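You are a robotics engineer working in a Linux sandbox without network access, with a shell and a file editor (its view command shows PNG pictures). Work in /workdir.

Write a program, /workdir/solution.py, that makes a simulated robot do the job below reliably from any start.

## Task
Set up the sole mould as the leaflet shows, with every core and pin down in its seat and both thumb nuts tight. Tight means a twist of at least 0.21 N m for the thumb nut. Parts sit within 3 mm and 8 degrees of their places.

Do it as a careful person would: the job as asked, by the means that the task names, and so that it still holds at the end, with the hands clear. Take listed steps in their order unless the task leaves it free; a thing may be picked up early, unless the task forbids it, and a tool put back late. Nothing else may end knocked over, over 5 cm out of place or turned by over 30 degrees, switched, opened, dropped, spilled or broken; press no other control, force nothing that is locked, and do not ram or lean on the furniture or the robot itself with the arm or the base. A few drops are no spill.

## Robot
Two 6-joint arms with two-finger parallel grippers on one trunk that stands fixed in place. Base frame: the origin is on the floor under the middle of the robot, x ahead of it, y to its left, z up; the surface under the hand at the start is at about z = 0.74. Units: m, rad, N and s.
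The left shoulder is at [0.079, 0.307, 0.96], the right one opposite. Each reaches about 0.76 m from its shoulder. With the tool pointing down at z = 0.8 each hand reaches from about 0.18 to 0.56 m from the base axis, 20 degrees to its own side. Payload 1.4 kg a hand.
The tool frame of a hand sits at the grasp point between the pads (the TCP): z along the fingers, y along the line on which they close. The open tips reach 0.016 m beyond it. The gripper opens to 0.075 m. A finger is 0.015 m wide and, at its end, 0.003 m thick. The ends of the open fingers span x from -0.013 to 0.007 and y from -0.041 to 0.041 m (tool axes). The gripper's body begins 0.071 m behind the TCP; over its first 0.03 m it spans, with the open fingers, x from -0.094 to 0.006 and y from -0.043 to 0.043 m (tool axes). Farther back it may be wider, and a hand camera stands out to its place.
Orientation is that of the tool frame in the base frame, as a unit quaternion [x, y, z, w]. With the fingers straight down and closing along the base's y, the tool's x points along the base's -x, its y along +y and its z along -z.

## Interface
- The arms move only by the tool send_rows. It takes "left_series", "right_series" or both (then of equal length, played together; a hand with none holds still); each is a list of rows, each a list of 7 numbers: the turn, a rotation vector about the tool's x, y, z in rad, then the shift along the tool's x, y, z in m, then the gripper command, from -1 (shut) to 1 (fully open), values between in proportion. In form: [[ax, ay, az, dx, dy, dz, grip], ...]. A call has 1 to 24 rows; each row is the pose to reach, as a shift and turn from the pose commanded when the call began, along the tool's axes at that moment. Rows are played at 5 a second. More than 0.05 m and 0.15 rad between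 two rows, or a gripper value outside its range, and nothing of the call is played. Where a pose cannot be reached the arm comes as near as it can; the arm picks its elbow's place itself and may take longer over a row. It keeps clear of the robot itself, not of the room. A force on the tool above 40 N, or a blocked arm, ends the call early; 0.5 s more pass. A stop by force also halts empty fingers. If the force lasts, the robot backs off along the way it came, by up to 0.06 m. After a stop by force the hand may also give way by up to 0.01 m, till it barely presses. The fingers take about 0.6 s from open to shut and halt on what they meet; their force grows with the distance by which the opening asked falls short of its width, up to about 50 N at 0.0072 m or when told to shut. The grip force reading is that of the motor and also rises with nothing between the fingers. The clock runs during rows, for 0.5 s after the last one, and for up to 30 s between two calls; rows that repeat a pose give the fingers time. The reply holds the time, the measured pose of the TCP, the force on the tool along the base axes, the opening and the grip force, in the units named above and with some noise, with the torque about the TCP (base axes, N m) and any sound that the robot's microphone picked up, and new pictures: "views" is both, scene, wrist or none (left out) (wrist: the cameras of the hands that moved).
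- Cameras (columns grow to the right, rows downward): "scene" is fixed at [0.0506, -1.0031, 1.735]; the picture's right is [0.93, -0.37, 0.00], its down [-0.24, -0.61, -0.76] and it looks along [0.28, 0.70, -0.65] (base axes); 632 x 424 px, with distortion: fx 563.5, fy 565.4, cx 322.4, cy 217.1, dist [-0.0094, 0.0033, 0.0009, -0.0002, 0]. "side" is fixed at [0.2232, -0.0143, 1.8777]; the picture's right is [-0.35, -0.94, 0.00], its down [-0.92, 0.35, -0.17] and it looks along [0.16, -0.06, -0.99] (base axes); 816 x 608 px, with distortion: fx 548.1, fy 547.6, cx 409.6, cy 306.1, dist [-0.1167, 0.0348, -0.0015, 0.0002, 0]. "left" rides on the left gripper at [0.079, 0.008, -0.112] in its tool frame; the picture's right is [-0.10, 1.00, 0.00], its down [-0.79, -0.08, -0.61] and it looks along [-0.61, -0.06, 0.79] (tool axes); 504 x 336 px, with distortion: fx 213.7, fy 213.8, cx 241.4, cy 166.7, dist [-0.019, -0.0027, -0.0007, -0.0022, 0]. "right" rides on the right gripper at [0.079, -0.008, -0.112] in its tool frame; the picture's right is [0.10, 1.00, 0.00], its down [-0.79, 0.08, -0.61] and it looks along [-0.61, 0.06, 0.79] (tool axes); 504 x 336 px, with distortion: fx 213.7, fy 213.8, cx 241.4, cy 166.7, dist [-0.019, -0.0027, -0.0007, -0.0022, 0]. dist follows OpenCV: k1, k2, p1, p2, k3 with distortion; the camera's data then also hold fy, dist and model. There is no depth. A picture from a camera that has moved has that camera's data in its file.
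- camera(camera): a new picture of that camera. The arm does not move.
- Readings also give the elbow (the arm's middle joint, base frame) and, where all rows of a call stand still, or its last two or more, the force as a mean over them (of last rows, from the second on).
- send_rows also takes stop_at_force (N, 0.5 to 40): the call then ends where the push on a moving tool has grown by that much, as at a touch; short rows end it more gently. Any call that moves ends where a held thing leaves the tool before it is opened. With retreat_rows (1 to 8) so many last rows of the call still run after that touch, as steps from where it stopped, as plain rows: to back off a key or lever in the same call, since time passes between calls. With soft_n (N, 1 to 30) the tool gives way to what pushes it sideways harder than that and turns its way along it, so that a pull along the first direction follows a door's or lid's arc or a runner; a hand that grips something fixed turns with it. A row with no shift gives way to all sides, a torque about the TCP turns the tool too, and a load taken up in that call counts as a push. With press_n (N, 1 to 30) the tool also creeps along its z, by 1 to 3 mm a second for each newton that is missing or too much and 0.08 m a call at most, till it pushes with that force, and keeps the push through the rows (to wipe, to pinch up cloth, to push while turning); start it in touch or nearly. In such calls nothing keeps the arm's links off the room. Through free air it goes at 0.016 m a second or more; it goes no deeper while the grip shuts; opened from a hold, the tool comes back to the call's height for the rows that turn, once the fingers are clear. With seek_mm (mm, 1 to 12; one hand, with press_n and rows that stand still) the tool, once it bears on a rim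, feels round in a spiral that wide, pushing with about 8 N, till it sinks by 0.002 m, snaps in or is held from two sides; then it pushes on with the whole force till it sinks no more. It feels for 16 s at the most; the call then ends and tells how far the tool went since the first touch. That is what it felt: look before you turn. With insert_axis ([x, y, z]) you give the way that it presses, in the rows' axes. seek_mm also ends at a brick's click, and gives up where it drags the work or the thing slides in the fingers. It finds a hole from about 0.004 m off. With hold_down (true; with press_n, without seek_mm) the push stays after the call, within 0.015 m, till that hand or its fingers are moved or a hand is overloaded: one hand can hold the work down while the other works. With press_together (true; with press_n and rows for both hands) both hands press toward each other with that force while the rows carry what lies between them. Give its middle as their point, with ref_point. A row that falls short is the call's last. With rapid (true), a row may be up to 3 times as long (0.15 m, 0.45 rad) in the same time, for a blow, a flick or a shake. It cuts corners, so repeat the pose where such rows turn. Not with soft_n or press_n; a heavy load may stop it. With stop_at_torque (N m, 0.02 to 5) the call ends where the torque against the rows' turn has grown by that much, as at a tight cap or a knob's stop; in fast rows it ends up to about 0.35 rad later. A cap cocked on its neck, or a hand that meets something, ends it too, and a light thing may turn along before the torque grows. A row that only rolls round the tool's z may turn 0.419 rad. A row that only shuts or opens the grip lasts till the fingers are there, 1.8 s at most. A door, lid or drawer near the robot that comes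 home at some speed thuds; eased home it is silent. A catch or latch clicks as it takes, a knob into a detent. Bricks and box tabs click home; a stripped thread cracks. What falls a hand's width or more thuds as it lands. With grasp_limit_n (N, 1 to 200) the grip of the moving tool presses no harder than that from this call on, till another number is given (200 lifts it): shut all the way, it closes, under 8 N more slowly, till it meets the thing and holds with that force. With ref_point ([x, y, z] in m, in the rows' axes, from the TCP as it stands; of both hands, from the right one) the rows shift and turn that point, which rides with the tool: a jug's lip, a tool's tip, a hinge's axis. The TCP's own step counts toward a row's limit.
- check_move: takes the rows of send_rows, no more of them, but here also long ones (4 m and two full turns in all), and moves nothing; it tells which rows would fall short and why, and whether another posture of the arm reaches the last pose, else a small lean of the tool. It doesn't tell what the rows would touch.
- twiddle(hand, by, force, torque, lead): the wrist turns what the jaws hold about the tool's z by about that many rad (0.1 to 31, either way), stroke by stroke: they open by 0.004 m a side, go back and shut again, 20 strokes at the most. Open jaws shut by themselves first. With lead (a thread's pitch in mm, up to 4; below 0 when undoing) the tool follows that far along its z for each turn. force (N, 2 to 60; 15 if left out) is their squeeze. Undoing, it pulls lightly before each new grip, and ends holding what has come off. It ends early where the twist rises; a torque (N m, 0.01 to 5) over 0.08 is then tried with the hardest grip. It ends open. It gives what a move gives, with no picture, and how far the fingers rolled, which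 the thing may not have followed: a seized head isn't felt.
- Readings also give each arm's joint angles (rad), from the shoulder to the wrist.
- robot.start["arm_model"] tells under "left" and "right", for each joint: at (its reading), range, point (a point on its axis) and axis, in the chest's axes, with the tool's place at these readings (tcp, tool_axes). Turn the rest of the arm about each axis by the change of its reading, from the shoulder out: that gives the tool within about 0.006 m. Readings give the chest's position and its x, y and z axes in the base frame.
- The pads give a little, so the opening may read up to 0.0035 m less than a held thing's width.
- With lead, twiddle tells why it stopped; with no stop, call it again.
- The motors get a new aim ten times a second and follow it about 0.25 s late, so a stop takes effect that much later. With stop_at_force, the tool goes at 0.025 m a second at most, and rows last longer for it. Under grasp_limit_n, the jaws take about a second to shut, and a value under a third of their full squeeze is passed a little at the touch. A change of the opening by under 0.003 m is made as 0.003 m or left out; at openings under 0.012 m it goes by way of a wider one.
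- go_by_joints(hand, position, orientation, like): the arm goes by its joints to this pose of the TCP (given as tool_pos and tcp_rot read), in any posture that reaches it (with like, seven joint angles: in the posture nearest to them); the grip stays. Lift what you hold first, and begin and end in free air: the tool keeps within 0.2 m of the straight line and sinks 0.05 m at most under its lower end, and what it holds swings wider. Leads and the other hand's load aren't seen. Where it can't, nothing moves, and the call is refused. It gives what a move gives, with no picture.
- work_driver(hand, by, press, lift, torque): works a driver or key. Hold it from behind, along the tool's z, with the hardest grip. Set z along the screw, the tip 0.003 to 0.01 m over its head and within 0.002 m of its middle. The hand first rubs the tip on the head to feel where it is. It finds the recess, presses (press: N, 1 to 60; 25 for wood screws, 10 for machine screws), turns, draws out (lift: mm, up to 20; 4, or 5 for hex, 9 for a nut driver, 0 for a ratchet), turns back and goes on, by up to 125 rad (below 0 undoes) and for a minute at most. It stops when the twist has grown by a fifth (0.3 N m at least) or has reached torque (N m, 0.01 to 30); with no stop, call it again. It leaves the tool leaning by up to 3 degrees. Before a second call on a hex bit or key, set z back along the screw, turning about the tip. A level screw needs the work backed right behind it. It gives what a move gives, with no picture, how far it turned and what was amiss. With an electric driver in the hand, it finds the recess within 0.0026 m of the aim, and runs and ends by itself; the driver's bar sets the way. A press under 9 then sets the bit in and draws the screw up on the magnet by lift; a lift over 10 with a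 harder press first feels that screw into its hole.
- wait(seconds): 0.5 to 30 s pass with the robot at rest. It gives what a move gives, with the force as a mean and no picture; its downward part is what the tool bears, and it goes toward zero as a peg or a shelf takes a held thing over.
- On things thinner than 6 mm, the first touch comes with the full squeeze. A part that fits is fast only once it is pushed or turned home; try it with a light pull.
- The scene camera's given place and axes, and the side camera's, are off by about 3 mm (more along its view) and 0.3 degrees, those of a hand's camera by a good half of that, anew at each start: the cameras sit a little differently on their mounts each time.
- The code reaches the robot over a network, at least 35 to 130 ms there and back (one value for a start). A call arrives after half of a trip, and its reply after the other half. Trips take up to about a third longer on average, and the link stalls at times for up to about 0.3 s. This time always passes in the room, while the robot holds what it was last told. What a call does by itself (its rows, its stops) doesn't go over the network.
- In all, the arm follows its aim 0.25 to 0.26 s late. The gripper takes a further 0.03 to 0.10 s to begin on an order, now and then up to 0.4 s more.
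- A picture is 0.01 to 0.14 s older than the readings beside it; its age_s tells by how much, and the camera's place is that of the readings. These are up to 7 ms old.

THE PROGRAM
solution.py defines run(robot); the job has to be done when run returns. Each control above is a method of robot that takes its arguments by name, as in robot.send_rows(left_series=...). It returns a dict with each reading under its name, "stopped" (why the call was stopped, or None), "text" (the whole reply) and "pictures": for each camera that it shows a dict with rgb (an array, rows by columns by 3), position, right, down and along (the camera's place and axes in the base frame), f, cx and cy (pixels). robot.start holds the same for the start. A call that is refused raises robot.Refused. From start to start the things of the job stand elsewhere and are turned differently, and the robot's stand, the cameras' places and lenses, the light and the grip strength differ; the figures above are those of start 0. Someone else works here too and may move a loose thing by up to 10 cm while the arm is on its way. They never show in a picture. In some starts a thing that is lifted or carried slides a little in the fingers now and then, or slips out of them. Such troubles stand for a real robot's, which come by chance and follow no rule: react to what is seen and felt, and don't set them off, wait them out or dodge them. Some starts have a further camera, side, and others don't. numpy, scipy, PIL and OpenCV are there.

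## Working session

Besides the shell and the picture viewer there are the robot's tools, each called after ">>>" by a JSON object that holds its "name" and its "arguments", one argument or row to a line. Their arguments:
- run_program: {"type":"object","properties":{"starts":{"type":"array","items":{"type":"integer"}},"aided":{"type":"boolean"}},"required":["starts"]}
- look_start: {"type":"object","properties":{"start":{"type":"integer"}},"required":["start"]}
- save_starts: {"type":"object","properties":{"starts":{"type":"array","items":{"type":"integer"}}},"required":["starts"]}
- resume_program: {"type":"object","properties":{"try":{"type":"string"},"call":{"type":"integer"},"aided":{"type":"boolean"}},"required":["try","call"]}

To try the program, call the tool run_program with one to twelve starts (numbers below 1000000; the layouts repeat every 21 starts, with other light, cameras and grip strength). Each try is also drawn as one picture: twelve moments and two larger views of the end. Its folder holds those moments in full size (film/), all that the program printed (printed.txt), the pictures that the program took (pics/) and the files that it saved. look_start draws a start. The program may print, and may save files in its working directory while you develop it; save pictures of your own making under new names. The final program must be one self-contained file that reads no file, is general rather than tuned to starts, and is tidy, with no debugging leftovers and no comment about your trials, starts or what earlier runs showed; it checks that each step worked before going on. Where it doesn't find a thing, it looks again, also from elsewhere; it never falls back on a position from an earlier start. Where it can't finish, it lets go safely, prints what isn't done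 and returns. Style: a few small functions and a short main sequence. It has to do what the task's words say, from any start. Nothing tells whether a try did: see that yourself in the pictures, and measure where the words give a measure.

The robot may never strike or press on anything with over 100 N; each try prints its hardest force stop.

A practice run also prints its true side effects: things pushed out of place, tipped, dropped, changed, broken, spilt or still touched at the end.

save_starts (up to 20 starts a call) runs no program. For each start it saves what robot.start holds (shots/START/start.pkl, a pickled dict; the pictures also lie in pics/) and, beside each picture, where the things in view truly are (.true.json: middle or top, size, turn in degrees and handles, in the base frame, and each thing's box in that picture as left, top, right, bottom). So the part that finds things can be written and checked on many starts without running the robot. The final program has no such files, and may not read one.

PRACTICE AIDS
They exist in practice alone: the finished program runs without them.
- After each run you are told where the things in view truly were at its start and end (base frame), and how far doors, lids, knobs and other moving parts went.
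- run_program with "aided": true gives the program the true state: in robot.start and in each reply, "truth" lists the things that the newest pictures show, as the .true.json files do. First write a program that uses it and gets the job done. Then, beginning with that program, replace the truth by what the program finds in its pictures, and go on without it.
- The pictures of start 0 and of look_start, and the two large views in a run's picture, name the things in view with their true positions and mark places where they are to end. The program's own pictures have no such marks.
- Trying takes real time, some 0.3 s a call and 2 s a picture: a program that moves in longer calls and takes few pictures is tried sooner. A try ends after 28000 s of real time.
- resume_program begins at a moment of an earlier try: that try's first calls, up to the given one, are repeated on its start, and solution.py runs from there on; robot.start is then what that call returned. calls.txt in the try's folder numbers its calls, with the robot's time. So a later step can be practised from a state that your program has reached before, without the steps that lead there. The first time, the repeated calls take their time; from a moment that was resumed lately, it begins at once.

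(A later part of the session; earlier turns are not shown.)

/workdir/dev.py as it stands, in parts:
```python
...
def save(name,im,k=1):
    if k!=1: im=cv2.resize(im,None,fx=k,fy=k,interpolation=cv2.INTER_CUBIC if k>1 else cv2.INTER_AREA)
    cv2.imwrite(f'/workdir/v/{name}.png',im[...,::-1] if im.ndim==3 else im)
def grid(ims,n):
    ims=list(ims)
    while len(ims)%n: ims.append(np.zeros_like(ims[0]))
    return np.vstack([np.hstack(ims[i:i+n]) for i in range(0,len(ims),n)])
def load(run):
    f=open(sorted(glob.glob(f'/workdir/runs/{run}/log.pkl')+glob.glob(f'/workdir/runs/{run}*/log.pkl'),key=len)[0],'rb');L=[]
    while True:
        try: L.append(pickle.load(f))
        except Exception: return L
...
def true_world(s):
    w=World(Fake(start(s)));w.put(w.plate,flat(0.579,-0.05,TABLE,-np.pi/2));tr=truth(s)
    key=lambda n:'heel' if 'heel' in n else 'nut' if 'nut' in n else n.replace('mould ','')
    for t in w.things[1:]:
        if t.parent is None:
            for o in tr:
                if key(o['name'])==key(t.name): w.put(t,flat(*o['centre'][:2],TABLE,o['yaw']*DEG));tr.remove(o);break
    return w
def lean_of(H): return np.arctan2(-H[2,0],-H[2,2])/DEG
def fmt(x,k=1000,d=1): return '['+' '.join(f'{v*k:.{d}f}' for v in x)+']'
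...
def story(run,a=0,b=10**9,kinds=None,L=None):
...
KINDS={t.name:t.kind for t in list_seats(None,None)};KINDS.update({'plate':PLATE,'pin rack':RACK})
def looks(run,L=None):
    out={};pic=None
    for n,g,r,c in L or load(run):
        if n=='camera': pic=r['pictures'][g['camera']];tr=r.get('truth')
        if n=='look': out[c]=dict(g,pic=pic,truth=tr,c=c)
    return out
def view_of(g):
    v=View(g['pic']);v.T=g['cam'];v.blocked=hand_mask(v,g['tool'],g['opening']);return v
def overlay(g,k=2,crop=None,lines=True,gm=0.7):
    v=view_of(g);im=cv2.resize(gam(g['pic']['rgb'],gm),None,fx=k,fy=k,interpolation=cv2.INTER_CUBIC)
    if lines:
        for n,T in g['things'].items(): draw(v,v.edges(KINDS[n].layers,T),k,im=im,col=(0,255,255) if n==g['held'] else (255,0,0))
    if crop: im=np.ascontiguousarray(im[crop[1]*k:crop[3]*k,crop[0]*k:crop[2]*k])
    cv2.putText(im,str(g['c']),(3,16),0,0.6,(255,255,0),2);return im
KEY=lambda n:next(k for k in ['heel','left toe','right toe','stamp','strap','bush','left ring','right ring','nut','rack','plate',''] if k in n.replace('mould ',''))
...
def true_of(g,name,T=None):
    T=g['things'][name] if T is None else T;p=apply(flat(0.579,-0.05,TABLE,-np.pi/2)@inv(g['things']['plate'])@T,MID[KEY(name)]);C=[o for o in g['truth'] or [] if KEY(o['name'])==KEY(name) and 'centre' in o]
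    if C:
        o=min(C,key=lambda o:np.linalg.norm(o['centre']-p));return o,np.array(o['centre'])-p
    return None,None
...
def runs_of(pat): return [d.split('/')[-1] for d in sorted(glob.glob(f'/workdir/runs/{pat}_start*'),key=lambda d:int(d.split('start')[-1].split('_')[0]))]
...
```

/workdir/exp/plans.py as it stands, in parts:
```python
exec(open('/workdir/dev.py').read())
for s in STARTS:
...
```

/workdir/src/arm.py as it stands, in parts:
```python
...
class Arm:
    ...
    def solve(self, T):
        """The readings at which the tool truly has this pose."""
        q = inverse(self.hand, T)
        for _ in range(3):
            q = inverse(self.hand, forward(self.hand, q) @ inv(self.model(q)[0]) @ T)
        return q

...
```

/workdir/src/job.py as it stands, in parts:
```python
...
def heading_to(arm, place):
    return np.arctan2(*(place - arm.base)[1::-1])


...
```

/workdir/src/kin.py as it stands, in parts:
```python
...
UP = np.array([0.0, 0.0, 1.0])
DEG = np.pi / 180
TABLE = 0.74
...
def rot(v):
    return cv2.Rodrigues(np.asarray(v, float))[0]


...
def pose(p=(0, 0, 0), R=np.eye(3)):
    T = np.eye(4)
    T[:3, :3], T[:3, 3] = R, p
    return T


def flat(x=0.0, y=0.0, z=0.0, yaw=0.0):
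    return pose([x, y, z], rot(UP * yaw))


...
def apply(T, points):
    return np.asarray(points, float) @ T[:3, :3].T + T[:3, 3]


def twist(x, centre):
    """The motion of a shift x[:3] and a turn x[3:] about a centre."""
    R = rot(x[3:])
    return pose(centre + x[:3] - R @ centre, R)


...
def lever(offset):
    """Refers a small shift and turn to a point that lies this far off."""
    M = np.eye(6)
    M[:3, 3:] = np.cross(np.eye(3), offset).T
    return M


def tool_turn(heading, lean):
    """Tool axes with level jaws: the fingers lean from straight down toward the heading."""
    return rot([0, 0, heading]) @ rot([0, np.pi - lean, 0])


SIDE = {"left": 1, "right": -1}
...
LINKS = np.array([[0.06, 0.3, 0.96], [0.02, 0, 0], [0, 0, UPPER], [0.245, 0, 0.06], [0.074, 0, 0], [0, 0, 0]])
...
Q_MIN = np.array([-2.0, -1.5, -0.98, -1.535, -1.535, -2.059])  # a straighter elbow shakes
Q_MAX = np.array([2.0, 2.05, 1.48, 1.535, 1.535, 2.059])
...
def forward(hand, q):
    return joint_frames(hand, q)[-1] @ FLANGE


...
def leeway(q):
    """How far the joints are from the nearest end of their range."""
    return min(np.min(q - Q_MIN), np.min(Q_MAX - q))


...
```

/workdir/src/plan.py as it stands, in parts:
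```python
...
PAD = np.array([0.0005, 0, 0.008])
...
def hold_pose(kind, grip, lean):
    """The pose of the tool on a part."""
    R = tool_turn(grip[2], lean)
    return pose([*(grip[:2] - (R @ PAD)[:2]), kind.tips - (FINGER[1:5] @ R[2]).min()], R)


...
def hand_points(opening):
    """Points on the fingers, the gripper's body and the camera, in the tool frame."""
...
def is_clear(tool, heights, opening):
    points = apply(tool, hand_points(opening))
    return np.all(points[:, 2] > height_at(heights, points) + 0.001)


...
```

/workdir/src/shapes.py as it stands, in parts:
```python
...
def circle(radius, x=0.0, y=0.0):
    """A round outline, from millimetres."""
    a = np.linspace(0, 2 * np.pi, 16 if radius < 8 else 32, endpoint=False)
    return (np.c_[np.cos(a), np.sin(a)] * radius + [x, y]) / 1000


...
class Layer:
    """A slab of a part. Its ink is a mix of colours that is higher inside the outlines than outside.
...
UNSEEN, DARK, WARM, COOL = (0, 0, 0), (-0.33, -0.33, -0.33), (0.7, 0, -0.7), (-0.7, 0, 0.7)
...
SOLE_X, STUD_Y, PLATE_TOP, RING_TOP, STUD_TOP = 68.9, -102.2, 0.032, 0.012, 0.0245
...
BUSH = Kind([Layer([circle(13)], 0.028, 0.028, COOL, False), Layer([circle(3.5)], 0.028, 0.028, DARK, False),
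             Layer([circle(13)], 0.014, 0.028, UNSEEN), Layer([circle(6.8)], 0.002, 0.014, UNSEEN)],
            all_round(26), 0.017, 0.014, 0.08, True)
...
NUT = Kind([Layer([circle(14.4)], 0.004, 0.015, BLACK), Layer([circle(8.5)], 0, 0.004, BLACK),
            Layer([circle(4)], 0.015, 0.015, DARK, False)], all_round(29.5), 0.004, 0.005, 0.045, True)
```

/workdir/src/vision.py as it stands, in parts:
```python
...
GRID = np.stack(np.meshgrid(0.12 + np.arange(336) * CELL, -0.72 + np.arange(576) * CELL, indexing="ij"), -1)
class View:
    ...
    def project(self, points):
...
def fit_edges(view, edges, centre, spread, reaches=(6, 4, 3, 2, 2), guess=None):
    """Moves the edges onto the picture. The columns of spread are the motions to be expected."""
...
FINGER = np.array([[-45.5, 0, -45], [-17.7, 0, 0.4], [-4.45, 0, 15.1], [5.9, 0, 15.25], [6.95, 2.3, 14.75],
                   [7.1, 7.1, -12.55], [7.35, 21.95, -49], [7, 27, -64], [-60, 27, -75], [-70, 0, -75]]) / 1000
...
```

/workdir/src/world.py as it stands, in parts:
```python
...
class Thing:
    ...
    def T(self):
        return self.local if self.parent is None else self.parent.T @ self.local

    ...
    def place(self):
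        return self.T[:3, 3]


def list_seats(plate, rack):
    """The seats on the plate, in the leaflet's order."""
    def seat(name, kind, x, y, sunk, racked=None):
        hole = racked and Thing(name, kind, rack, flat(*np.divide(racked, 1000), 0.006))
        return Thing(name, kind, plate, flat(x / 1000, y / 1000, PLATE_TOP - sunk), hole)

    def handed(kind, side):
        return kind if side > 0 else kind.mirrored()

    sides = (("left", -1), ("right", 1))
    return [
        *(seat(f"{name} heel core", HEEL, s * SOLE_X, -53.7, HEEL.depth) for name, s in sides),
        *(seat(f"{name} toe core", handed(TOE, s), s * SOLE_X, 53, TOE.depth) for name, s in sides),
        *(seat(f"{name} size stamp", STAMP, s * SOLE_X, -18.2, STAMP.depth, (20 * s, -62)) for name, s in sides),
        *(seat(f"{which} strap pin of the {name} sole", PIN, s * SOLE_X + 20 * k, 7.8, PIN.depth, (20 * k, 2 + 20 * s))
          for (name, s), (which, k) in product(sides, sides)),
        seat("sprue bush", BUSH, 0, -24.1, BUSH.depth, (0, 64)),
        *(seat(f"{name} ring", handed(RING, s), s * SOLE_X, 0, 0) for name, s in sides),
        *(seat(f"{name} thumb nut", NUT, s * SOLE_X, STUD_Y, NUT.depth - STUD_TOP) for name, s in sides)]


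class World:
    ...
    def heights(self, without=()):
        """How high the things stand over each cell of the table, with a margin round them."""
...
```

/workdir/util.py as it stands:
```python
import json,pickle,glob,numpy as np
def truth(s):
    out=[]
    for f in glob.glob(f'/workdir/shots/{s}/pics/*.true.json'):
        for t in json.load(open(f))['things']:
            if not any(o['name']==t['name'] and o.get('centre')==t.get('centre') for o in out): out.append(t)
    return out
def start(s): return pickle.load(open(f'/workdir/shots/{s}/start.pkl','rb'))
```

```bash
cd /workdir; python3 - <<'E'
exec(open('dev.py').read())
for run in runs_of('011'):
    L=load(run);o={'left':[],'right':[]};plans=[]
    for n,g,r,c in L:
        if n=='state' and c>60:
            F=forward(g['hand'],g['q']);b=LINKS[0]*[1,SIDE[g['hand']],1];a=(F[:3,3]-b)[:2];d=np.linalg.norm(a)
            if d>0.55: o[g['hand']].append((g['tool'][:2,3]-F[:2,3])@a/d)
            st=g
        if n=='plan': p=g
        if n=='lowered' and ('toe' in g['thing'] or 'strap' in g['thing'] or 'ring' in g['thing']): plans.append(f"{KEY(g['thing'])[:6]}:{p['hand'][0]}{lean_of(p['hold']):.0f}/{p['grip'][2]/DEG:.0f}:{st['q'][2]:.2f}")
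    print(run,[round(np.mean(v)*1000,1) for v in o.values()],*dict.fromkeys(plans))
w=true_world(1)
for seat in w.seats[:2]:
    part=[p for p in w.parts if p.kind is seat.kind and p.parent is not w.plate][0];part.parent,part.local=seat.parent,seat.local
seat=w.seats[2];H=w.heights()
for arm in w.arms:
  for grip in seat.kind.grips:
    row=[]
    for lean in np.arange(34,54,2):
        tool=seat.T@hold_pose(seat.kind,grip,lean*DEG);q=arm.solve(pose(UP*0.011)@tool)
        row.append(f"{lean}:{q[2]:.2f}/{leeway(q):.2f}{'' if is_clear(tool,H,grip[3]+0.01) else 'x'}")
    if any('/0.' in r for r in row): print(arm.hand,round(grip[2]/DEG),*row)
E
```

```text
011_start0 [np.float64(-7.0), np.float64(-4.3)] left t:l40/52:-0.64 strap:r37/120:-0.65 strap:r34/120:-0.56 strap:r25/105:-0.56 strap:r22/105:-0.56 left r:l28/94:-0.65 left r:l28/94:-0.53 right :r16/86:-0.62 right :r16/86:-0.81
011_start1 [np.float64(-10.8), np.float64(-4.1)] right :r34/128:-0.64 strap:r40/120:-0.62 strap:r34/120:-0.66 strap:r25/105:-0.61 strap:r22/105:-0.63 left r:l34/94:-0.61 right :r19/86:-0.56
011_start2 [np.float64(3.7), np.float64(4.8)] left t:l43/52:-0.89 right :r37/90:-0.65 strap:r43/120:-0.61 strap:r37/120:-0.66 strap:r28/105:-0.65 strap:r25/105:-0.64 left r:l34/94:-0.56 right :r22/86:-0.56
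011_start3 [np.float64(-9.8), np.float64(-9.4)] left t:l40/52:-0.60 right :r34/128:-0.66 strap:r40/120:-0.64 strap:r34/120:-0.67 strap:r28/105:-0.54 strap:r25/105:-0.52 left r:l25/94:-0.58 right :r19/86:-0.58
011_start4 [np.float64(-5.1), np.float64(-0.8)] left t:l43/52:-0.55 right :r34/128:-0.62 strap:r40/120:-0.64 strap:r37/120:-0.54 strap:r25/45:-0.51 left r:l28/94:-1.08 left r:l28/94:-1.02 left r:l28/94:-1.03 left r:l28/94:-1.07
011_start5 [np.float64(-6.0), np.float64(-8.2)] left t:l43/52:-0.55 right :r31/128:-0.71 strap:r37/120:-0.68 strap:r34/120:-0.60 strap:r25/105:-0.55 strap:r22/105:-0.55 left r:l28/94:-0.58 right :r19/86:-0.45
011_start6 [np.float64(4.2), np.float64(4.2)] left t:l43/52:-0.69 right :r37/90:-0.66 strap:r43/30:-0.58 strap:r37/45:-0.62 strap:r28/45:-0.58 strap:r28/45:-0.47 left r:l31/94:-0.61 right :r22/86:-0.53
011_start7 [np.float64(1.4), np.float64(0.9)] left t:l43/52:-0.66 right :r34/90:-0.62 strap:r40/60:-0.64 strap:r37/45:-0.54 strap:r28/45:-0.51 strap:r25/45:-0.52 left r:l31/94:-0.57 left r:l31/94:-0.24 left r:l31/94:-0.09 right :r19/86:-0.58
011_start9 [np.float64(-6.8), np.float64(-3.2)] left t:l43/52:-0.58 right :r34/90:-0.62 strap:r40/120:-0.64 strap:r37/120:-0.53 strap:r28/105:-0.51 strap:r25/105:-0.50 left r:l28/94:-0.53 right :r19/86:-0.57
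011_start10 [np.float64(-9.4), np.float64(-4.6)] left t:l40/52:-0.64 right :r34/90:-0.64 strap:r40/120:-0.65 strap:r37/120:-0.55 strap:r28/105:-0.52 strap:r25/105:-0.52 left r:l34/94:-0.34 right :r19/86:-0.56
011_start12 [np.float64(3.4), np.float64(3.1)] left t:l43/52:-0.75 right :r34/128:-0.63 strap:r40/120:-0.59 strap:r34/120:-0.65 strap:r25/105:-0.64 strap:r22/105:-0.64 left r:l31/94:-0.61 right :r19/86:-0.61
011_start14 [np.float64(-4.3), np.float64(-6.2)] left t:l43/52:-0.57 right :r34/128:-0.58 strap:r40/120:-0.59 strap:r34/120:-0.62 strap:r25/105:-0.60 strap:r22/105:-0.60 left r:l28/94:-0.61 right :r19/86:-0.53
left 90 34:-1.33/-0.35 36:-1.33/-0.35 38:-1.10/-0.12 40:-0.92/0.06 42:-0.80/0.18 44:-0.71/0.27x 46:-0.62/0.36x 48:-0.55/0.43x 50:-0.49/0.49x 52:-0.43/0.55x
left 52 34:-1.33/-0.35 36:-1.02/-0.04 38:-0.86/0.12 40:-0.74/0.24 42:-0.64/0.34 44:-0.56/0.42 46:-0.49/0.49x 48:-0.42/0.56x 50:-0.36/0.62x 52:-0.30/0.68x
right 90 34:-1.33/-0.35 36:-1.33/-0.35 38:-1.33/-0.35 40:-1.33/-0.35 42:-1.33/-0.35 44:-1.08/-0.10x 46:-0.92/0.06x 48:-0.81/0.17x 50:-0.72/0.26x 52:-0.65/0.33x
```

```bash
cd /workdir; python3 - <<'E'
exec(open('dev.py').read())
w=true_world(1);arm=w.arms[0];H=np.full(GRID.shape[:2],TABLE,np.float32)
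for roll in (90,-90):
 for turn in (-25,-15,0,15):
  row=[]
  for lean in (50,55,60,64,67,70,72):
    R=tool_turn(turn*DEG,lean*DEG)@rot(UP*roll*DEG);away=rot(UP*turn*DEG)[:,0];o=[]
    tip=FINGER[2:5].mean(0)*[1,np.sign(-R[2,1]),1]
    for lim in (-0.93,-1.2):
        best=0
        for d in np.arange(0.62,0.78,0.001):
            T=pose(np.r_[arm.base[:2]+[d,0],TABLE+0.012]+away*0.023-R@tip,R)
            if arm.solve(T)[2]>lim: best=d;Tb=T
        o.append(f'{best*1000:.0f}')
    row.append(f"{lean}:{'/'.join(o)} c{(apply(Tb,hand_points(0))[:,2][hand_points(0)[:,2]<-0.04].min()-TABLE)*1000:.0f}")
  print(roll,turn,'camY',np.sign(R[1,0]),*row,fmt(arm.solve(Tb),1,2))
for s in range(21):
    tr=truth(s);print(s,[(o['centre'][:2],round(float(np.hypot(o['centre'][0]-.06,o['centre'][1]-.3)),3)) for o in tr if 'nut' in o['name']])
E
```

```text
90 -25 camY 1.0 50:702/712 c28 55:714/723 c19 60:723/732 c11 64:728/737 c4 67:731/740 c-1 70:733/742 c-6 72:734/743 c-9 [0.04 1.75 -1.17 -0.22 -0.45 1.73]
90 -15 camY 1.0 50:703/712 c28 55:715/724 c19 60:724/733 c11 64:730/739 c4 67:733/742 c-1 70:735/744 c-6 72:735/745 c-9 [-0.01 1.76 -1.18 -0.24 -0.24 1.65]
90 0 camY 1.0 50:694/703 c28 55:705/715 c19 60:715/724 c11 64:721/730 c4 67:724/733 c-1 70:726/735 c-6 72:727/736 c-9 [-0.08 1.75 -1.17 -0.26 0.08 1.55]
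90 15 camY 1.0 50:673/682 c28 55:684/694 c19 60:694/703 c11 64:699/709 c4 67:702/712 c-1 70:704/714 c-6 72:705/715 c-9 [-0.14 1.76 -1.19 -0.22 0.38 1.44]
-90 -25 camY -1.0 50:653/663 c28 55:664/674 c19 60:673/683 c11 64:679/688 c4 67:682/691 c-1 70:684/693 c-6 72:684/694 c-9 [0.18 1.74 -1.17 -0.19 -0.58 -1.35]
-90 -15 camY -1.0 50:673/682 c28 55:684/694 c19 60:694/703 c11 64:699/709 c4 67:702/712 c-1 70:704/714 c-6 72:705/715 c-9 [0.14 1.76 -1.19 -0.22 -0.38 -1.44]
-90 0 camY -1.0 50:694/703 c28 55:705/715 c19 60:715/724 c11 64:721/730 c4 67:724/733 c-1 70:726/735 c-6 72:727/736 c-9 [0.08 1.75 -1.17 -0.26 -0.08 -1.55]
-90 15 camY -1.0 50:703/712 c28 55:715/724 c19 60:724/733 c11 64:730/739 c4 67:733/742 c-1 70:735/744 c-6 72:735/745 c-9 [0.01 1.76 -1.18 -0.24 0.24 -1.65]
0 [([0.66, 0.232], 0.604), ([0.783, 0.235], 0.726)]
1 [([0.637, 0.282], 0.577), ([0.79, 0.242], 0.732)]
2 [([0.72, 0.307], 0.66), ([0.712, 0.382], 0.657)]
3 [([0.744, 0.285], 0.684), ([0.76, 0.34], 0.701)]
4 [([0.669, 0.255], 0.611), ([0.67, 0.333], 0.611)]
5 [([0.698, 0.296], 0.638), ([0.772, 0.367], 0.715)]
6 [([0.692, 0.298], 0.632), ([0.663, 0.397], 0.611)]
7 [([0.73, 0.307], 0.67), ([0.678, 0.371], 0.622)]
8 [([0.747, 0.301], 0.687), ([0.696, 0.262], 0.637)]
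9 [([0.752, 0.255], 0.693), ([0.703, 0.334], 0.644)]
10 [([0.761, 0.258], 0.702), ([0.755, 0.37], 0.699)]
11 [([0.728, 0.306], 0.668), ([0.635, 0.385], 0.581)]
12 [([0.684, 0.258], 0.625), ([0.654, 0.32], 0.594)]
13 [([0.655, 0.266], 0.596), ([0.735, 0.316], 0.675)]
14 [([0.773, 0.193], 0.721), ([0.678, 0.317], 0.618)]
15 [([0.714, 0.278], 0.654), ([0.745, 0.353], 0.687)]
16 [([0.729, 0.248], 0.671), ([0.74, 0.32], 0.68)]
17 [([0.615, 0.278], 0.555), ([0.694, 0.265], 0.635)]
18 [([0.7, 0.278], 0.64), ([0.641, 0.306], 0.581)]
19 [([0.694, 0.262], 0.635), ([0.756, 0.26], 0.697)]
20 [([0.721, 0.243], 0.663), ([0.638, 0.331], 0.579)]
```

```bash
cd /workdir; cat > exp/inhand_collect.py <<'E'
exec(open('/workdir/dev.py').read())
items=[]
for run in runs_of('011'):
    L=load(run);LK=looks(run,L);k=None
    for n,g,r,c in L:
        if n=='plan': final=g['final']
        if n=='took': t=g;k=0
        if n=='inhand' and k is not None:
            k+=1
            if k<=3 and final:
                gl=LK[c];T=gl['tool']@t['local'];o,d=true_of(gl,t['thing'],T)
                if o is not None and np.linalg.norm(d)<0.02: items.append(dict(run=run,k=k,g=gl,local=t['local'],name=t['thing'],d=d,o=o))
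pickle.dump(items,open('/workdir/exp/inhand.pkl','wb'));print(len(items))
E
python3 exp/inhand_collect.py; python3 - <<'E'
exec(open('/workdir/dev.py').read())
items=pickle.load(open('exp/inhand.pkl','rb'))
from collections import defaultdict
R=defaultdict(list)
for it in items:
    if it['k']!=2: continue
    g=it['g'];view=view_of(g);tool=g['tool'];T=tool@it['local'];kind=KINDS[it['name']]
    centre,edges=T[:3,3],view.edges(kind.layers,T)
    axes=lever(centre-apply(tool,PAD))@np.kron(np.eye(2),tool[:3,:3])
    near=fit_edges(view,edges,centre,axes*[0.0007,0.0004,0.0007,0.01,0.015,0.01],(3,2,2))
    sp=np.c_[axes*[0.0007,0.0004,0.0007,0.01,0.03,0.01],[0,0,0.004,0,0,0]]
    far=max((fit_edges(view,edges,centre,sp,(4,3,2,2),np.eye(7)[6]*-k) for k in np.arange(0,2.6,0.5)),key=lambda f:f.share)
    H=np.array([np.cross(tool[:3,1],UP),tool[:3,1],UP])
    e=[H@true_of(g,it['name'],twist(m,centre)@T)[1] for m in (np.zeros(6),near.motion,far.motion)]
    R[KEY(it['name']).split()[-1]].append(np.r_[e[0],e[1],e[2],near.share/1000,far.share/1000])
    if far.share>near.share+0.07 or np.abs(e[0]).max()>0.0022 or np.abs(far.motion[2])>0.002: print(it['run'],g['c'],KEY(it['name']),fmt(e[0]),fmt(e[1]),fmt(e[2]),f'{near.share:.2f} {far.share:.2f} {near.length:.0f} {far.length:.0f}',fmt(far.motion[2:3]))
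for k,v in R.items():
    v=np.array(v);print(k,len(v),'med',fmt(np.median(v,0),1000,2),'\n     sd',fmt(np.std(v[np.abs(v[:,2])<0.003],0),1000,2))
E
```

```text
513
011_start0 785 nut [-13.3 -0.6 6.9] [-13.4 -0.2 6.4] [-13.5 -0.2 6.3] 0.39 0.43 99 100 [0.6]
011_start3 40 heel [-0.7 -0.4 -0.7] [-0.5 -0.5 -0.2] [-1.1 -0.5 0.5] 0.86 0.93 154 153 [-1.1]
011_start3 86 heel [-0.2 -0.8 -5.6] [0.1 -0.7 -5.3] [-0.6 -0.4 0.2] 0.20 0.89 149 154 [-5.8]
011_start3 466 nut [-2.4 -0.0 -0.2] [-2.3 -0.0 0.0] [-2.3 0.0 0.0] 0.59 0.60 108 108 [-0.3]
011_start3 661 nut [-4.2 0.3 2.5] [-4.4 0.5 1.9] [-4.1 0.5 1.8] 0.89 0.89 96 96 [0.7]
011_start4 84 heel [0.3 -0.6 -5.9] [0.4 -0.4 -5.7] [-0.2 -0.2 0.1] 0.22 0.90 147 154 [-5.9]
011_start4 937 nut [6.8 0.4 10.2] [6.7 0.4 10.0] [6.9 0.4 9.9] 0.16 0.17 137 137 [0.3]
011_start5 634 nut [-2.7 0.3 0.5] [-2.5 0.4 0.5] [-2.7 0.4 0.6] 0.80 0.81 109 110 [-0.1]
011_start7 93 heel [-0.5 -0.5 -3.4] [0.7 0.1 -1.0] [-0.7 0.0 0.1] 0.93 0.93 152 150 [-3.5]
011_start7 465 left ring [-0.1 0.0 -3.2] [-0.2 0.3 -3.3] [0.4 0.4 -0.2] 0.38 0.81 751 758 [-3.1]
heel 23 med [0.00 -0.33 0.08 -0.03 -0.15 0.08 -0.11 -0.16 0.24 0.95 0.96] 
     sd [0.46 0.27 0.39 0.45 0.26 0.41 0.54 0.26 0.48 0.04 0.04]
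toe 22 med [0.44 0.28 -0.09 0.25 0.07 -0.21 0.23 0.08 -0.21 0.86 0.86] 
     sd [0.43 0.65 0.47 0.43 0.57 0.36 0.46 0.57 0.36 0.03 0.03]
stamp 24 med [-0.28 -0.12 0.04 -0.12 0.03 0.09 -0.13 0.02 0.10 0.60 0.60] 
     sd [0.54 0.35 0.31 0.48 0.35 0.31 0.49 0.37 0.41 0.17 0.17]
strap 48 med [-0.53 -0.08 0.42 -0.52 -0.13 0.41 -0.49 -0.13 0.39 0.92 0.92] 
     sd [0.44 0.30 0.47 0.44 0.30 0.39 0.43 0.30 0.43 0.07 0.07]
bush 11 med [-0.68 0.08 0.71 -0.84 0.06 0.07 -0.54 0.08 -0.13 0.30 0.30] 
     sd [0.31 0.29 0.28 0.30 0.30 0.32 0.30 0.30 0.30 0.09 0.09]
ring 23 med [0.09 0.22 -0.18 -0.07 0.20 -0.10 0.07 0.21 -0.08 0.74 0.74] 
     sd [0.42 0.37 0.41 0.42 0.40 0.42 0.41 0.40 0.42 0.04 0.04]
nut 20 med [-0.99 0.11 0.03 -1.06 0.14 0.05 -1.00 0.14 0.07 0.78 0.79] 
     sd [1.24 0.42 0.66 1.20 0.39 0.57 1.19 0.39 0.56 0.09 0.09]
```

```bash
cd /workdir; cat > exp/seat_collect.py <<'E'
exec(open('/workdir/dev.py').read())
items=[]
for run in runs_of(sys.argv[1]):
    L=load(run);LK=looks(run,L);cs=sorted(LK);last=None
    for n,g,r,c in L:
        if n=='pushed' and -g['error'][2]<0.002 and np.linalg.norm(g['error'][:2])<0.003:
            k=cs.index(c)+2
            if k<len(cs) and not LK[cs[k]]['held']: items.append(dict(run=run,g=LK[cs[k]],name=g['thing']))
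pickle.dump(items,open('/workdir/exp/seated.pkl','wb'));print(len(items))
E
python3 exp/seat_collect.py 011; python3 - <<'E'
exec(open('/workdir/dev.py').read())
items=pickle.load(open('exp/seated.pkl','rb'))
ims=[overlay(it['g'],1,(60,40,440,336),lines=False) for it in items if it['run']=='011_start2']
save('a',grid(ims,4),0.9)
E
```

```text
168
```

View /workdir/v/a.png

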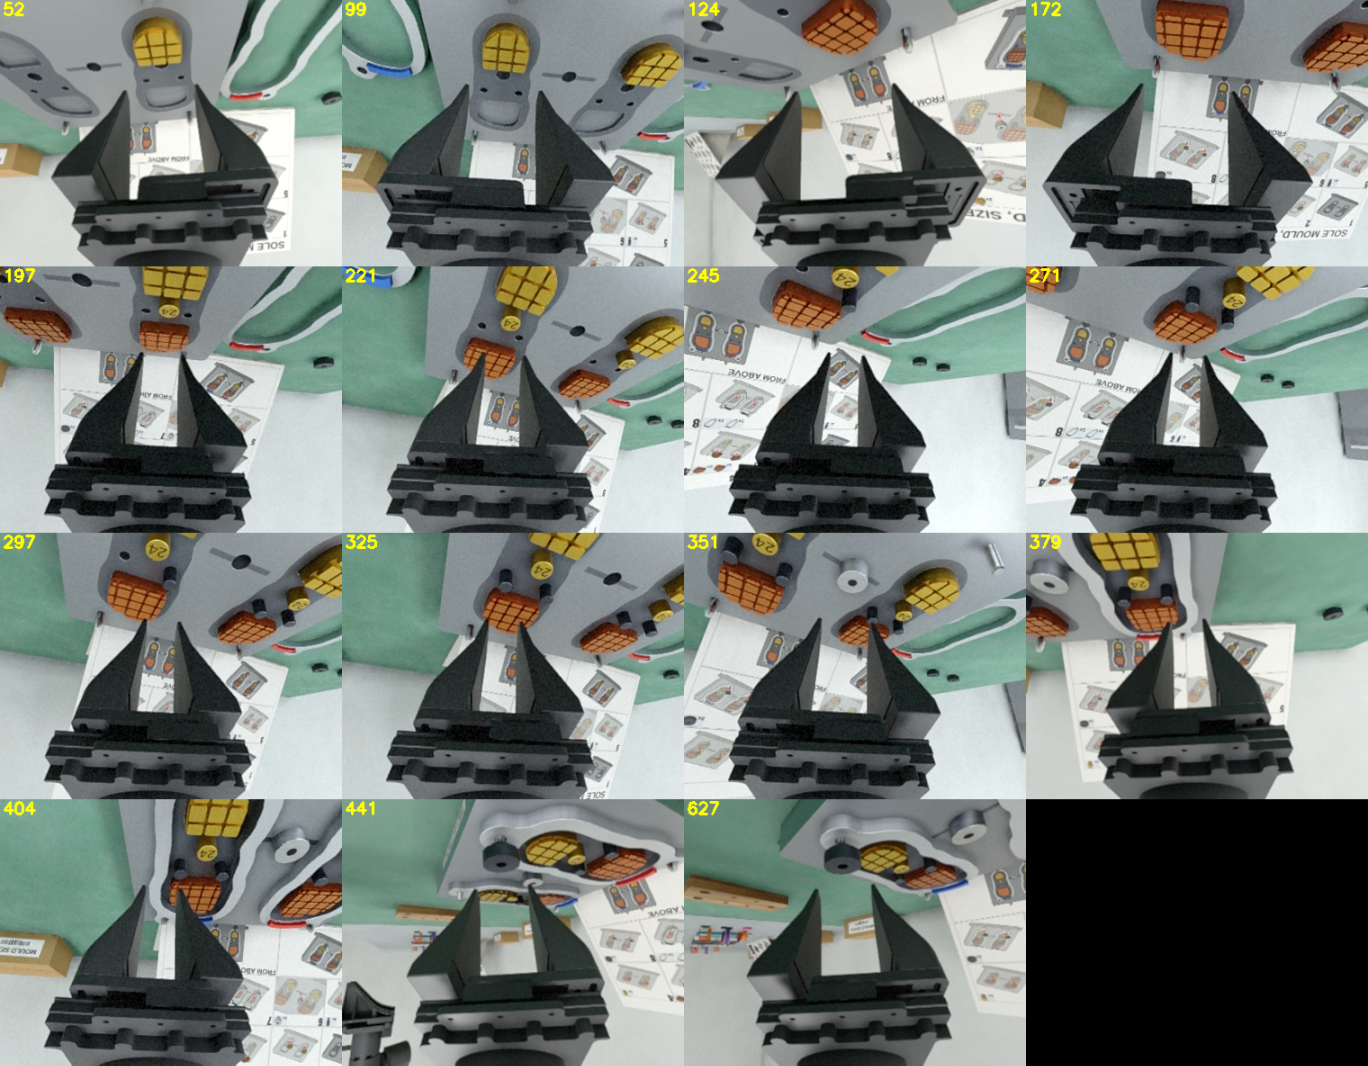

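```bash
cd /workdir; python3 - <<'E'
exec(open('/workdir/dev.py').read())
items=pickle.load(open('exp/seated.pkl','rb'))
from collections import defaultdict
R=defaultdict(list)
def probe(view,kind,T):
    edges=view.edges(kind.layers,T,TABLE+PLATE_TOP+0.002)
    sp=np.diag([0.0005,0.0005,0.004,0.01,0.01,0.003])
    return max((fit_edges(view,edges,T[:3,3],sp,(4,3,2,2),np.eye(6)[2]*k) for k in np.arange(0,3.6,0.5)),key=lambda f:f.share-3*abs(f.motion[2]))
for it in items:
    g=it['g'];view=view_of(g);T=g['things'][it['name']];kind=KINDS[it['name']]
    f=probe(view,kind,T);o,d=true_of(g,it['name'])
    R[KEY(it['name']).split()[-1]].append(f"{f.share:.2f}/{f.length:.0f}/{f.motion[2]*1000:.1f}"+(f"(true {d[2]*1000:.0f})" if d is not None and abs(d[2])>0.0015 else ''))
for k,v in R.items(): print(k,*v)
E
```

```text
heel 0.86/111/-0.3 0.86/111/0.2 0.89/119/-0.5 0.89/110/-0.1 0.91/111/-0.2 0.90/114/-0.5 0.91/115/-1.1 0.85/115/-0.1 0.93/114/-0.6 0.90/111/-0.3 0.93/113/-0.8 0.91/110/-0.3 0.93/109/0.2 0.89/112/0.0 0.81/119/-0.6 0.83/108/-0.3 0.81/126/-0.5 0.91/110/-0.2 0.94/107/-0.8 0.89/109/-0.2 0.91/117/-1.0 0.89/112/-0.4 0.87/118/-0.4
toe 0.79/142/-0.3 0.81/137/-0.4 0.82/132/-0.4 0.79/162/-0.4 0.80/144/-0.5 0.80/133/-0.3 0.77/144/-0.3 0.83/136/-0.2 0.79/137/-0.1 0.82/132/-0.4 0.75/138/-0.0 0.84/157/-0.4 0.81/136/-0.3 0.79/158/-0.5 0.77/135/-0.1 0.81/163/-0.6 0.83/136/-0.1 0.81/155/-0.3 0.79/139/-0.3 0.81/137/-0.3 0.80/143/-0.1 0.80/140/-0.0
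stamp 0.94/53/0.6 0.90/50/0.3 0.97/54/0.3 0.93/51/0.5 0.96/59/0.8 0.93/52/0.3 0.94/56/0.2 0.94/51/0.1 0.95/59/0.8 0.95/51/0.4 0.98/53/0.2 0.99/50/0.3 0.89/61/0.6 0.92/50/1.1 0.95/57/0.5 0.98/50/0.4 0.94/60/0.9 0.94/51/0.3 0.95/54/0.7 0.98/50/0.3 0.93/56/0.4 0.92/51/0.3 0.94/59/1.0 0.95/52/0.2
strap 0.88/49/0.2 0.85/49/-0.6 0.86/44/0.1 0.51/44/-0.8 0.87/53/0.1 0.94/49/0.2 0.63/45/-0.5 0.67/43/-0.9 0.83/53/0.3 0.80/51/-0.2 0.63/46/-0.2 0.64/45/2.5 0.84/53/0.6 0.81/52/-0.6 0.70/46/0.1 0.77/44/-0.8 0.84/51/0.2 0.74/51/2.4 0.50/45/3.6 0.86/50/0.6 0.81/48/-0.6 0.77/44/-0.3 0.66/42/-1.0 0.91/52/0.3 0.83/49/-1.3 0.73/45/-0.5 0.71/45/-1.3 0.88/52/0.2 0.63/50/2.8 0.83/45/-0.4 0.76/44/-0.9 0.86/53/0.4 0.67/52/-0.0 0.57/47/0.8 0.64/45/-0.7 0.89/51/0.1 0.74/50/-0.6 0.81/45/-0.6 0.73/46/-1.1 0.81/53/0.4 0.64/50/3.0 0.62/45/-0.1 0.75/44/-0.8 0.84/52/0.4 0.86/49/-1.0 0.58/45/-0.9 0.64/43/-1.3
bush 0.21/116/0.5 0.21/120/0.4 0.21/119/0.8 0.21/118/0.8 0.21/115/0.5 0.21/116/0.3 0.21/114/1.1 0.21/115/1.0 0.21/117/1.3 0.21/118/0.4 0.21/118/1.1
ring 0.90/732/-0.1 0.64/860/5.2(true 11) 0.90/815/-0.3 0.94/835/-0.3 0.92/799/-0.2 0.95/797/-0.2 0.92/758/-0.3 0.97/834/-0.0 0.93/794/-0.2 0.95/808/-0.2 0.92/758/-0.2 0.94/823/-0.2 0.20/714/7.2(true 10) 0.96/836/-0.0 0.94/810/-0.3 0.95/784/-0.2 0.90/774/-0.1 0.94/830/0.0 0.92/789/-0.3 0.97/807/-0.2 0.92/814/-0.2 0.97/805/0.0
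nut 0.22/155/8.3(true -52) 0.92/152/-0.1 0.85/154/0.6 0.91/145/0.4 0.80/142/0.3 0.76/160/0.5 0.18/155/1.0(true -2) 0.86/162/0.5 0.91/146/0.3 0.73/143/0.6 0.82/150/0.4 0.82/158/0.5 0.80/153/0.4 0.70/140/0.5 0.86/151/0.2 0.85/151/0.6 0.78/154/0.6 0.71/143/0.6 0.84/156/0.4
```

```bash
cd /workdir; python3 - <<'E'
exec(open('/workdir/dev.py').read())
items=[it for it in pickle.load(open('exp/seated.pkl','rb')) if 'bush' in it['name']]
held=[it for it in pickle.load(open('exp/inhand.pkl','rb'))]
sets={'seated':[it['g'] for it in items],'lifted':[it['g'] for it in held if 'bush' in it['name'] and it['k']==1],'carried':[it['g'] for it in held if 'bush' in it['name'] and it['k']==2],'hover':[it['g'] for it in held if 'bush' in it['name'] and it['k']==3],'rack':[]}
for run in runs_of('011'):
    L=load(run);LK=looks(run,L)
    c0=[c for n,g,r,c in L if n=='plan' and 'bush' in g['thing']][0]
    sets['rack'].append(LK[min(c for c in LK if c>c0)])
pickle.dump(sets,open('exp/bush.pkl','wb'))
ims=[]
for k,G in sets.items():
    for g in G[:10]:
        v=view_of(g);u=v.project(apply(g['things']['sprue bush'],[0,0,0.02])).astype(int);u=np.clip(u,40,[460,290])
        ims.append(overlay(g,2,(u[0]-35,u[1]-30,u[0]+35,u[1]+30),lines=False,gm=1))
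save('a',grid(ims,10))
for ink in [COOL,(-0.3,0,0.9),(0,0,0.9),(0,-0.3,1)]:
  for walls in (False,True):
    layers=[Layer([circle(13)],0.014 if walls else 0.028,0.028,ink,walls),BUSH.layers[1]]+([] if walls else [BUSH.layers[2]])+[BUSH.layers[3]]
    print(ink,walls,end=' ')
    for k,G in sets.items():
        s=[]
        for g in G:
            v=view_of(g);T=g['things']['sprue bush']
            s.append(fit_edges(v,v.edges(layers,T),T[:3,3],np.diag([0.0005,0.0005,0.001,0.01,0.01,0.003]),(3,2,2)).share)
        print(k,fmt(np.percentile(s,[0,50,100]),1,2),end=' ')
    print()
E
```

```text
(-0.7, 0, 0.7) False seated [0.21 0.21 0.21] lifted [0.29 0.35 0.42] carried [0.28 0.30 0.56] hover [0.28 0.44 0.60] rack [0.65 0.73 0.77] 
(-0.7, 0, 0.7) True seated [0.19 0.19 0.20] lifted [0.38 0.42 0.56] carried [0.30 0.42 0.58] hover [0.30 0.45 0.60] rack [0.41 0.50 0.53] 
(-0.3, 0, 0.9) False seated [0.91 0.93 0.96] lifted [0.48 0.74 0.84] carried [0.54 0.73 0.85] hover [0.79 0.85 0.89] rack [0.93 0.96 0.97] 
(-0.3, 0, 0.9) True seated [0.71 0.74 0.79] lifted [0.39 0.63 0.82] carried [0.49 0.69 0.76] hover [0.65 0.73 0.78] rack [0.59 0.63 0.65] 
(0, 0, 0.9) False seated [0.92 0.93 0.96] lifted [0.65 0.77 0.85] carried [0.54 0.76 0.86] hover [0.82 0.87 0.89] rack [0.93 0.95 0.97] 
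(0, 0, 0.9) True seated [0.71 0.74 0.79] lifted [0.44 0.72 0.80] carried [0.55 0.72 0.77] hover [0.68 0.74 0.78] rack [0.59 0.63 0.66] 
(0, -0.3, 1) False seated [0.91 0.93 0.96] lifted [0.70 0.77 0.85] carried [0.54 0.77 0.85] hover [0.79 0.86 0.89] rack [0.93 0.95 0.97] 
(0, -0.3, 1) True seated [0.71 0.74 0.79] lifted [0.45 0.72 0.81] carried [0.56 0.70 0.77] hover [0.68 0.73 0.78] rack [0.59 0.63 0.66] 
```

View /workdir/v/a.png

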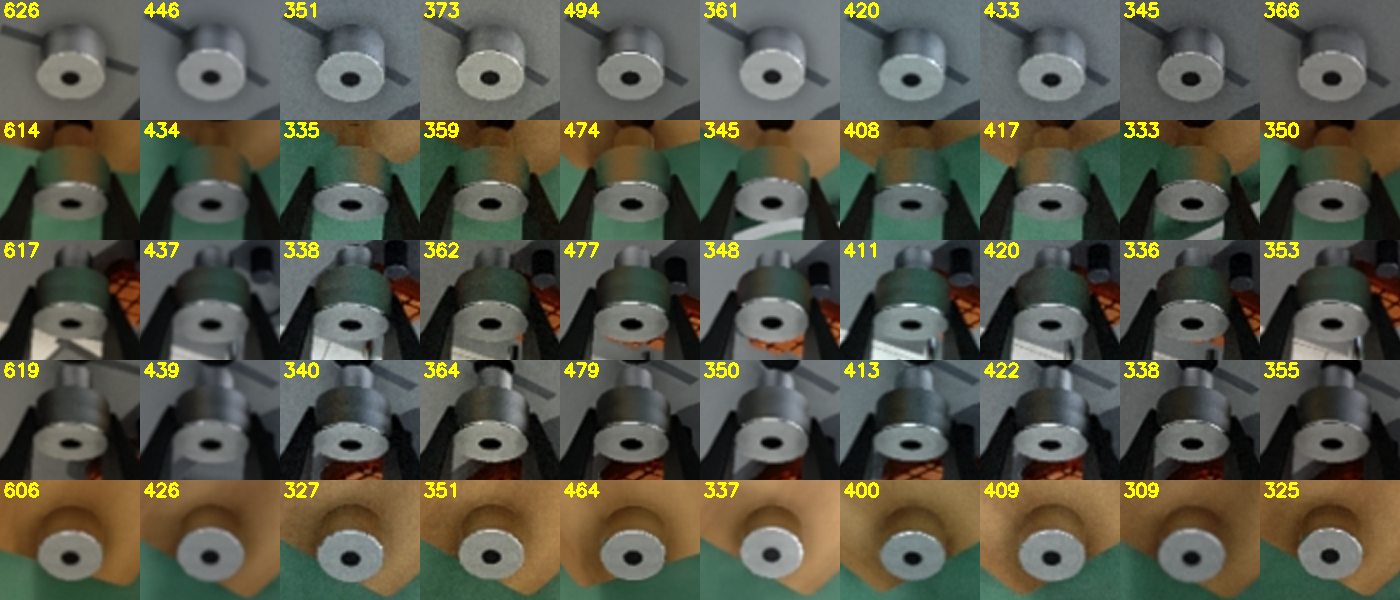

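```bash
cd /workdir; python3 - <<'E'
exec(open('/workdir/dev.py').read())
w=true_world(1)
for seat,part in zip(w.seats,w.parts): part.parent,part.local=seat.parent,seat.local
for nut,arm in zip(w.parts[-2:],w.arms):
    out=heading_to(arm,nut.place);H=w.heights([nut])
    for lean in (0,6,12,18,24):
        row=[]
        for turn in (-110,-98,-90,-80,-70,0,70,80,90,98,110):
            T=flat(*nut.place[:2],TABLE+PLATE_TOP+RING_TOP-0.001)@hold_pose(NUT,(0,0,out+turn*DEG),lean*DEG);q=arm.solve(T)
            row.append(f"{turn}:{leeway(q):.2f}j{np.argmin(np.minimum(q-Q_MIN,Q_MAX-q))+1}{'' if is_clear(T,H,0.042) else 'x'}")
        print(arm.hand,lean,*row)
L=load('011_start12');story(0,500,560,'trim stroke state',L)
E
```

```text
left 0 -110:0.22j6 -98:0.34j3 -90:0.27j3 -80:0.17j3 -70:0.04j3 0:-0.35j3 70:0.04j3 80:0.17j3 90:0.27j3 98:0.34j3 110:0.22j6
left 6 -110:0.19j6 -98:0.31j3 -90:0.28j3 -80:0.24j3 -70:0.20j3 0:-0.00j3 70:0.20j3 80:0.24j3 90:0.28j3 98:0.31j3 110:0.19j6
left 12 -110:0.15j6 -98:0.27j3 -90:0.28j3 -80:0.30j3 -70:0.32j3 0:0.38j3 70:0.32j3 80:0.30j3 90:0.28j3 98:0.27j3 110:0.15j6
left 18 -110:0.10j3 -98:0.21j3 -90:0.27j3 -80:0.34j3 -70:0.41j3 0:0.62j3 70:0.41j3 80:0.34j3 90:0.27j3 98:0.21j3 110:0.10j3
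left 24 -110:-0.16j3 -98:0.12j3 -90:0.25j3 -80:0.38j3 -70:0.49j3 0:0.82j3 70:0.49j3 80:0.38j3 90:0.25j3 98:0.12j3 110:-0.16j3
right 0 -110:0.23j6 -98:0.45j6 -90:0.57j4 -80:0.54j4 -70:0.51j4 0:0.34j3 70:0.51j4 80:0.54j4 90:0.57j4 98:0.45j6 110:0.23j6
right 6 -110:0.19j6 -98:0.41j6 -90:0.55j6 -80:0.57j4 -70:0.58j4 0:0.58j3 70:0.58j4 80:0.57j4 90:0.55j6 98:0.41j6 110:0.19j6
right 12 -110:0.15j6 -98:0.36j6 -90:0.50j6 -80:0.60j4 -70:0.64j4 0:0.79j3 70:0.64j4 80:0.60j4 90:0.50j6 98:0.36j6 110:0.15j6
right 18 -110:0.10j6 -98:0.32j6 -90:0.46j6 -80:0.62j4 -70:0.70j4 0:0.96j3 70:0.70j4 80:0.62j4 90:0.46j6 98:0.31j6 110:0.10j6
right 24 -110:0.04j6 -98:0.27j6 -90:0.42j6 -80:0.61j6 -70:0.74j4 0:1.12j3 70:0.74j4 80:0.61j6 90:0.42j6 98:0.26j6 110:0.04j6
500 state l [480.9 14.1 806.8] q [-589 1144 -834 1332 -251 1692] lag [-0 0 1 0 1 -3] 46.3
501 state l [479.8 13.1 807.8] q [-557 1155 -856 1340 169 -1703] lag [10 30 -7 15 18 -14] 46.3
502 trim error=[0.5 3.6 -1.6 8.0 0.9 0.7]
503 state l [484.0 16.6 810.1] q [-557 1155 -867 1340 192 -1687] lag [2 2 8 -0 -12 -7] 46.3
504 trim error=[-3.5 0.4 -3.8 -12.7 18.6 19.4]
505 state l [483.5 13.0 811.0] q [-559 1155 -871 1340 183 -1703] lag [3 4 4 4 4 9] 46.3
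506 trim error=[-3.6 3.2 -4.7 0.9 18.8 3.9]
507 state l [480.7 15.3 807.6] q [-560 1154 -856 1339 183 -1705] lag [2 4 -11 3 1 4] 46.3
508 trim error=[-0.8 1.2 -1.4 -5.5 8.3 2.0]
509 state l [479.8 15.8 807.7] q [-560 1156 -861 1346 182 -1703] lag [2 -1 2 -8 0 -0] 28.6
510 state l [479.2 15.7 807.9] q [-561 1152 -854 1336 184 -1656] lag [1 4 -7 11 -2 22] 28.6
511 state l [479.6 15.6 807.9] q [-561 1153 -855 1335 183 -1656] lag [-0 -1 1 1 1 -0] 29.1
512 state l [482.2 16.6 806.7] q [-588 1141 -825 1326 -243 1690] lag [-4 37 -10 18 -6 20] 28.9
512 stroke torque=0.0614 opening=0.0289
513 state l [482.5 16.1 806.9] q [-587 1138 -823 1323 -242 1693] lag [-1 3 -3 4 -1 -4] 45.9
514 state l [479.6 13.8 807.5] q [-556 1165 -875 1355 170 -1703] lag [10 20 11 -1 17 -13] 45.9
515 trim error=[0.8 2.9 -1.4 4.0 -5.4 2.5]
516 state l [483.0 15.9 809.8] q [-558 1161 -878 1351 189 -1692] lag [4 5 1 5 -11 -7] 45.9
517 trim error=[-3.0 0.6 -3.5 -11.9 14.1 16.2]
518 state l [482.5 14.7 809.4] q [-559 1162 -879 1353 183 -1709] lag [2 3 0 1 2 13] 45.9
519 trim error=[-2.4 1.7 -2.9 -4.5 11.0 -2.8]
520 state l [482.5 14.8 809.2] q [-559 1159 -871 1346 184 -1708] lag [2 6 -5 6 -1 1] 45.9
521 trim error=[-2.2 1.6 -2.8 -4.3 12.0 -2.4]
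522 state l [482.2 14.6 809.4] q [-560 1162 -877 1351 183 -1710] lag [2 -1 9 -5 -0 1] 45.9
523 state l [480.0 15.9 809.5] q [-560 1161 -877 1361 182 -1709] lag [0 0 0 -10 1 -1] 28.7
524 state l [479.9 16.3 809.5] q [-560 1161 -876 1354 183 -1661] lag [-0 1 -1 7 -1 21] 28.7
525 state l [479.8 16.0 809.8] q [-560 1163 -881 1358 183 -1662] lag [0 -2 5 -3 0 1] 29.3
526 state l [482.5 16.2 808.4] q [-588 1147 -842 1339 -243 1687] lag [-3 32 7 6 -6 23] 29.3
526 stroke torque=0.0881 opening=0.0293
527 state l [482.1 15.7 807.0] q [-588 1149 -845 1339 -241 1689] lag [0 -2 2 -0 -2 -2] 46.1
528 state l [479.0 14.7 807.4] q [-556 1153 -850 1339 173 -1698] lag [10 33 -14 15 14 -18] 46.1
529 trim error=[1.3 2.5 -1.4 3.6 -1.7 7.9]
530 state l [479.4 14.2 807.8] q [-558 1149 -845 1334 169 -1703] lag [3 6 -8 5 2 4] 27.0
531 state l [478.9 14.0 807.6] q [-560 1148 -843 1326 171 -1653] lag [2 1 -2 9 -2 19] 27.0
532 state l [478.8 13.6 807.6] q [-560 1148 -844 1325 170 -1655] lag [1 -0 1 0 1 2] 27.6
533 state l [483.9 18.7 806.7] q [-585 1148 -839 1335 -238 1689] lag [-6 29 6 9 -11 21] 27.6
533 stroke torque=0.066 opening=0.0276
534 state l [484.2 17.7 806.6] q [-585 1146 -836 1330 -236 1691] lag [-1 3 -3 5 -1 -2] 45.5
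535 state l [479.2 14.0 807.3] q [-557 1157 -859 1344 172 -1702] lag [11 28 -6 10 15 -14] 45.5
536 trim error=[0.9 2.9 -0.8 3.2 -1.5 4.9]
537 state l [481.6 17.7 807.1] q [-558 1153 -850 1335 191 -1691] lag [2 7 -10 7 -11 -6] 45.5
538 trim error=[-0.9 -0.8 -0.5 -16.2 10.4 16.1]
539 state l [480.7 17.4 807.1] q [-559 1154 -853 1339 193 -1690] lag [2 0 1 -4 -2 0] 28.5
540 state l [480.1 17.4 807.0] q [-560 1153 -852 1333 194 -1649] lag [1 1 -2 6 -2 28] 28.5
541 state l [480.1 16.8 806.9] q [-561 1153 -850 1330 194 -1648] lag [1 1 -2 3 1 -2] 29.0
542 state l [480.6 14.6 805.6] q [-589 1146 -830 1330 -250 1693] lag [-1 31 -1 13 1 16] 27.4
542 stroke torque=0.0249 opening=0.0274
543 state l [480.8 13.7 805.5] q [-590 1142 -826 1324 -249 1697] lag [1 4 -5 6 -0 -4] 46.4
544 state l [480.1 14.2 806.8] q [-555 1158 -859 1340 172 -1696] lag [9 27 -5 14 15 -20] 46.4
545 trim error=[0.2 2.5 -0.4 4.3 -1.1 8.3]
546 state l [483.1 16.1 809.4] q [-557 1157 -867 1340 185 -1682] lag [2 5 3 2 -7 -7] 46.4
547 trim error=[-2.7 0.9 -2.8 -6.4 13.2 23.5]
548 state l [482.5 14.4 809.5] q [-558 1155 -864 1337 184 -1686] lag [3 4 -0 3 -2 3] 46.4
549 trim error=[-2.7 1.4 -2.9 -4.0 13.4 18.7]
550 state l [482.3 15.2 808.3] q [-559 1156 -863 1337 184 -1686] lag [2 1 1 1 -1 1] 46.4
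551 trim error=[-2.1 1.3 -2.1 -4.0 10.0 18.4]
552 state l [480.2 16.0 808.5] q [-559 1158 -868 1349 182 -1686] lag [2 -0 2 -11 1 0] 28.6
553 state l [479.6 16.1 808.2] q [-560 1156 -863 1340 183 -1640] lag [1 2 -5 9 -1 23] 28.6
554 state l [479.8 16.2 808.2] q [-560 1156 -863 1339 183 -1640] lag [0 0 -0 1 -1 0] 29.1
555 state l [482.1 16.3 807.5] q [-589 1150 -846 1342 -241 1686] lag [-3 26 14 1 -8 24] 28.9
555 stroke torque=0.0974 opening=0.0289
556 state l [482.1 15.7 807.1] q [-589 1149 -845 1339 -241 1688] lag [-0 1 -1 3 -0 -2] 45.9
557 state l [480.1 14.4 807.0] q [-554 1158 -859 1342 170 -1698] lag [8 27 -5 13 17 -17] 45.9
558 trim error=[0.1 2.5 -1.1 5.8 -1.4 5.1]
559 state l [479.9 14.8 807.7] q [-556 1154 -854 1340 168 -1703] lag [3 5 -6 1 2 3] 28.9
560 state l [479.4 14.6 807.3] q [-557 1154 -853 1333 169 -1656] lag [1 -0 -0 7 -1 22] 28.9
```

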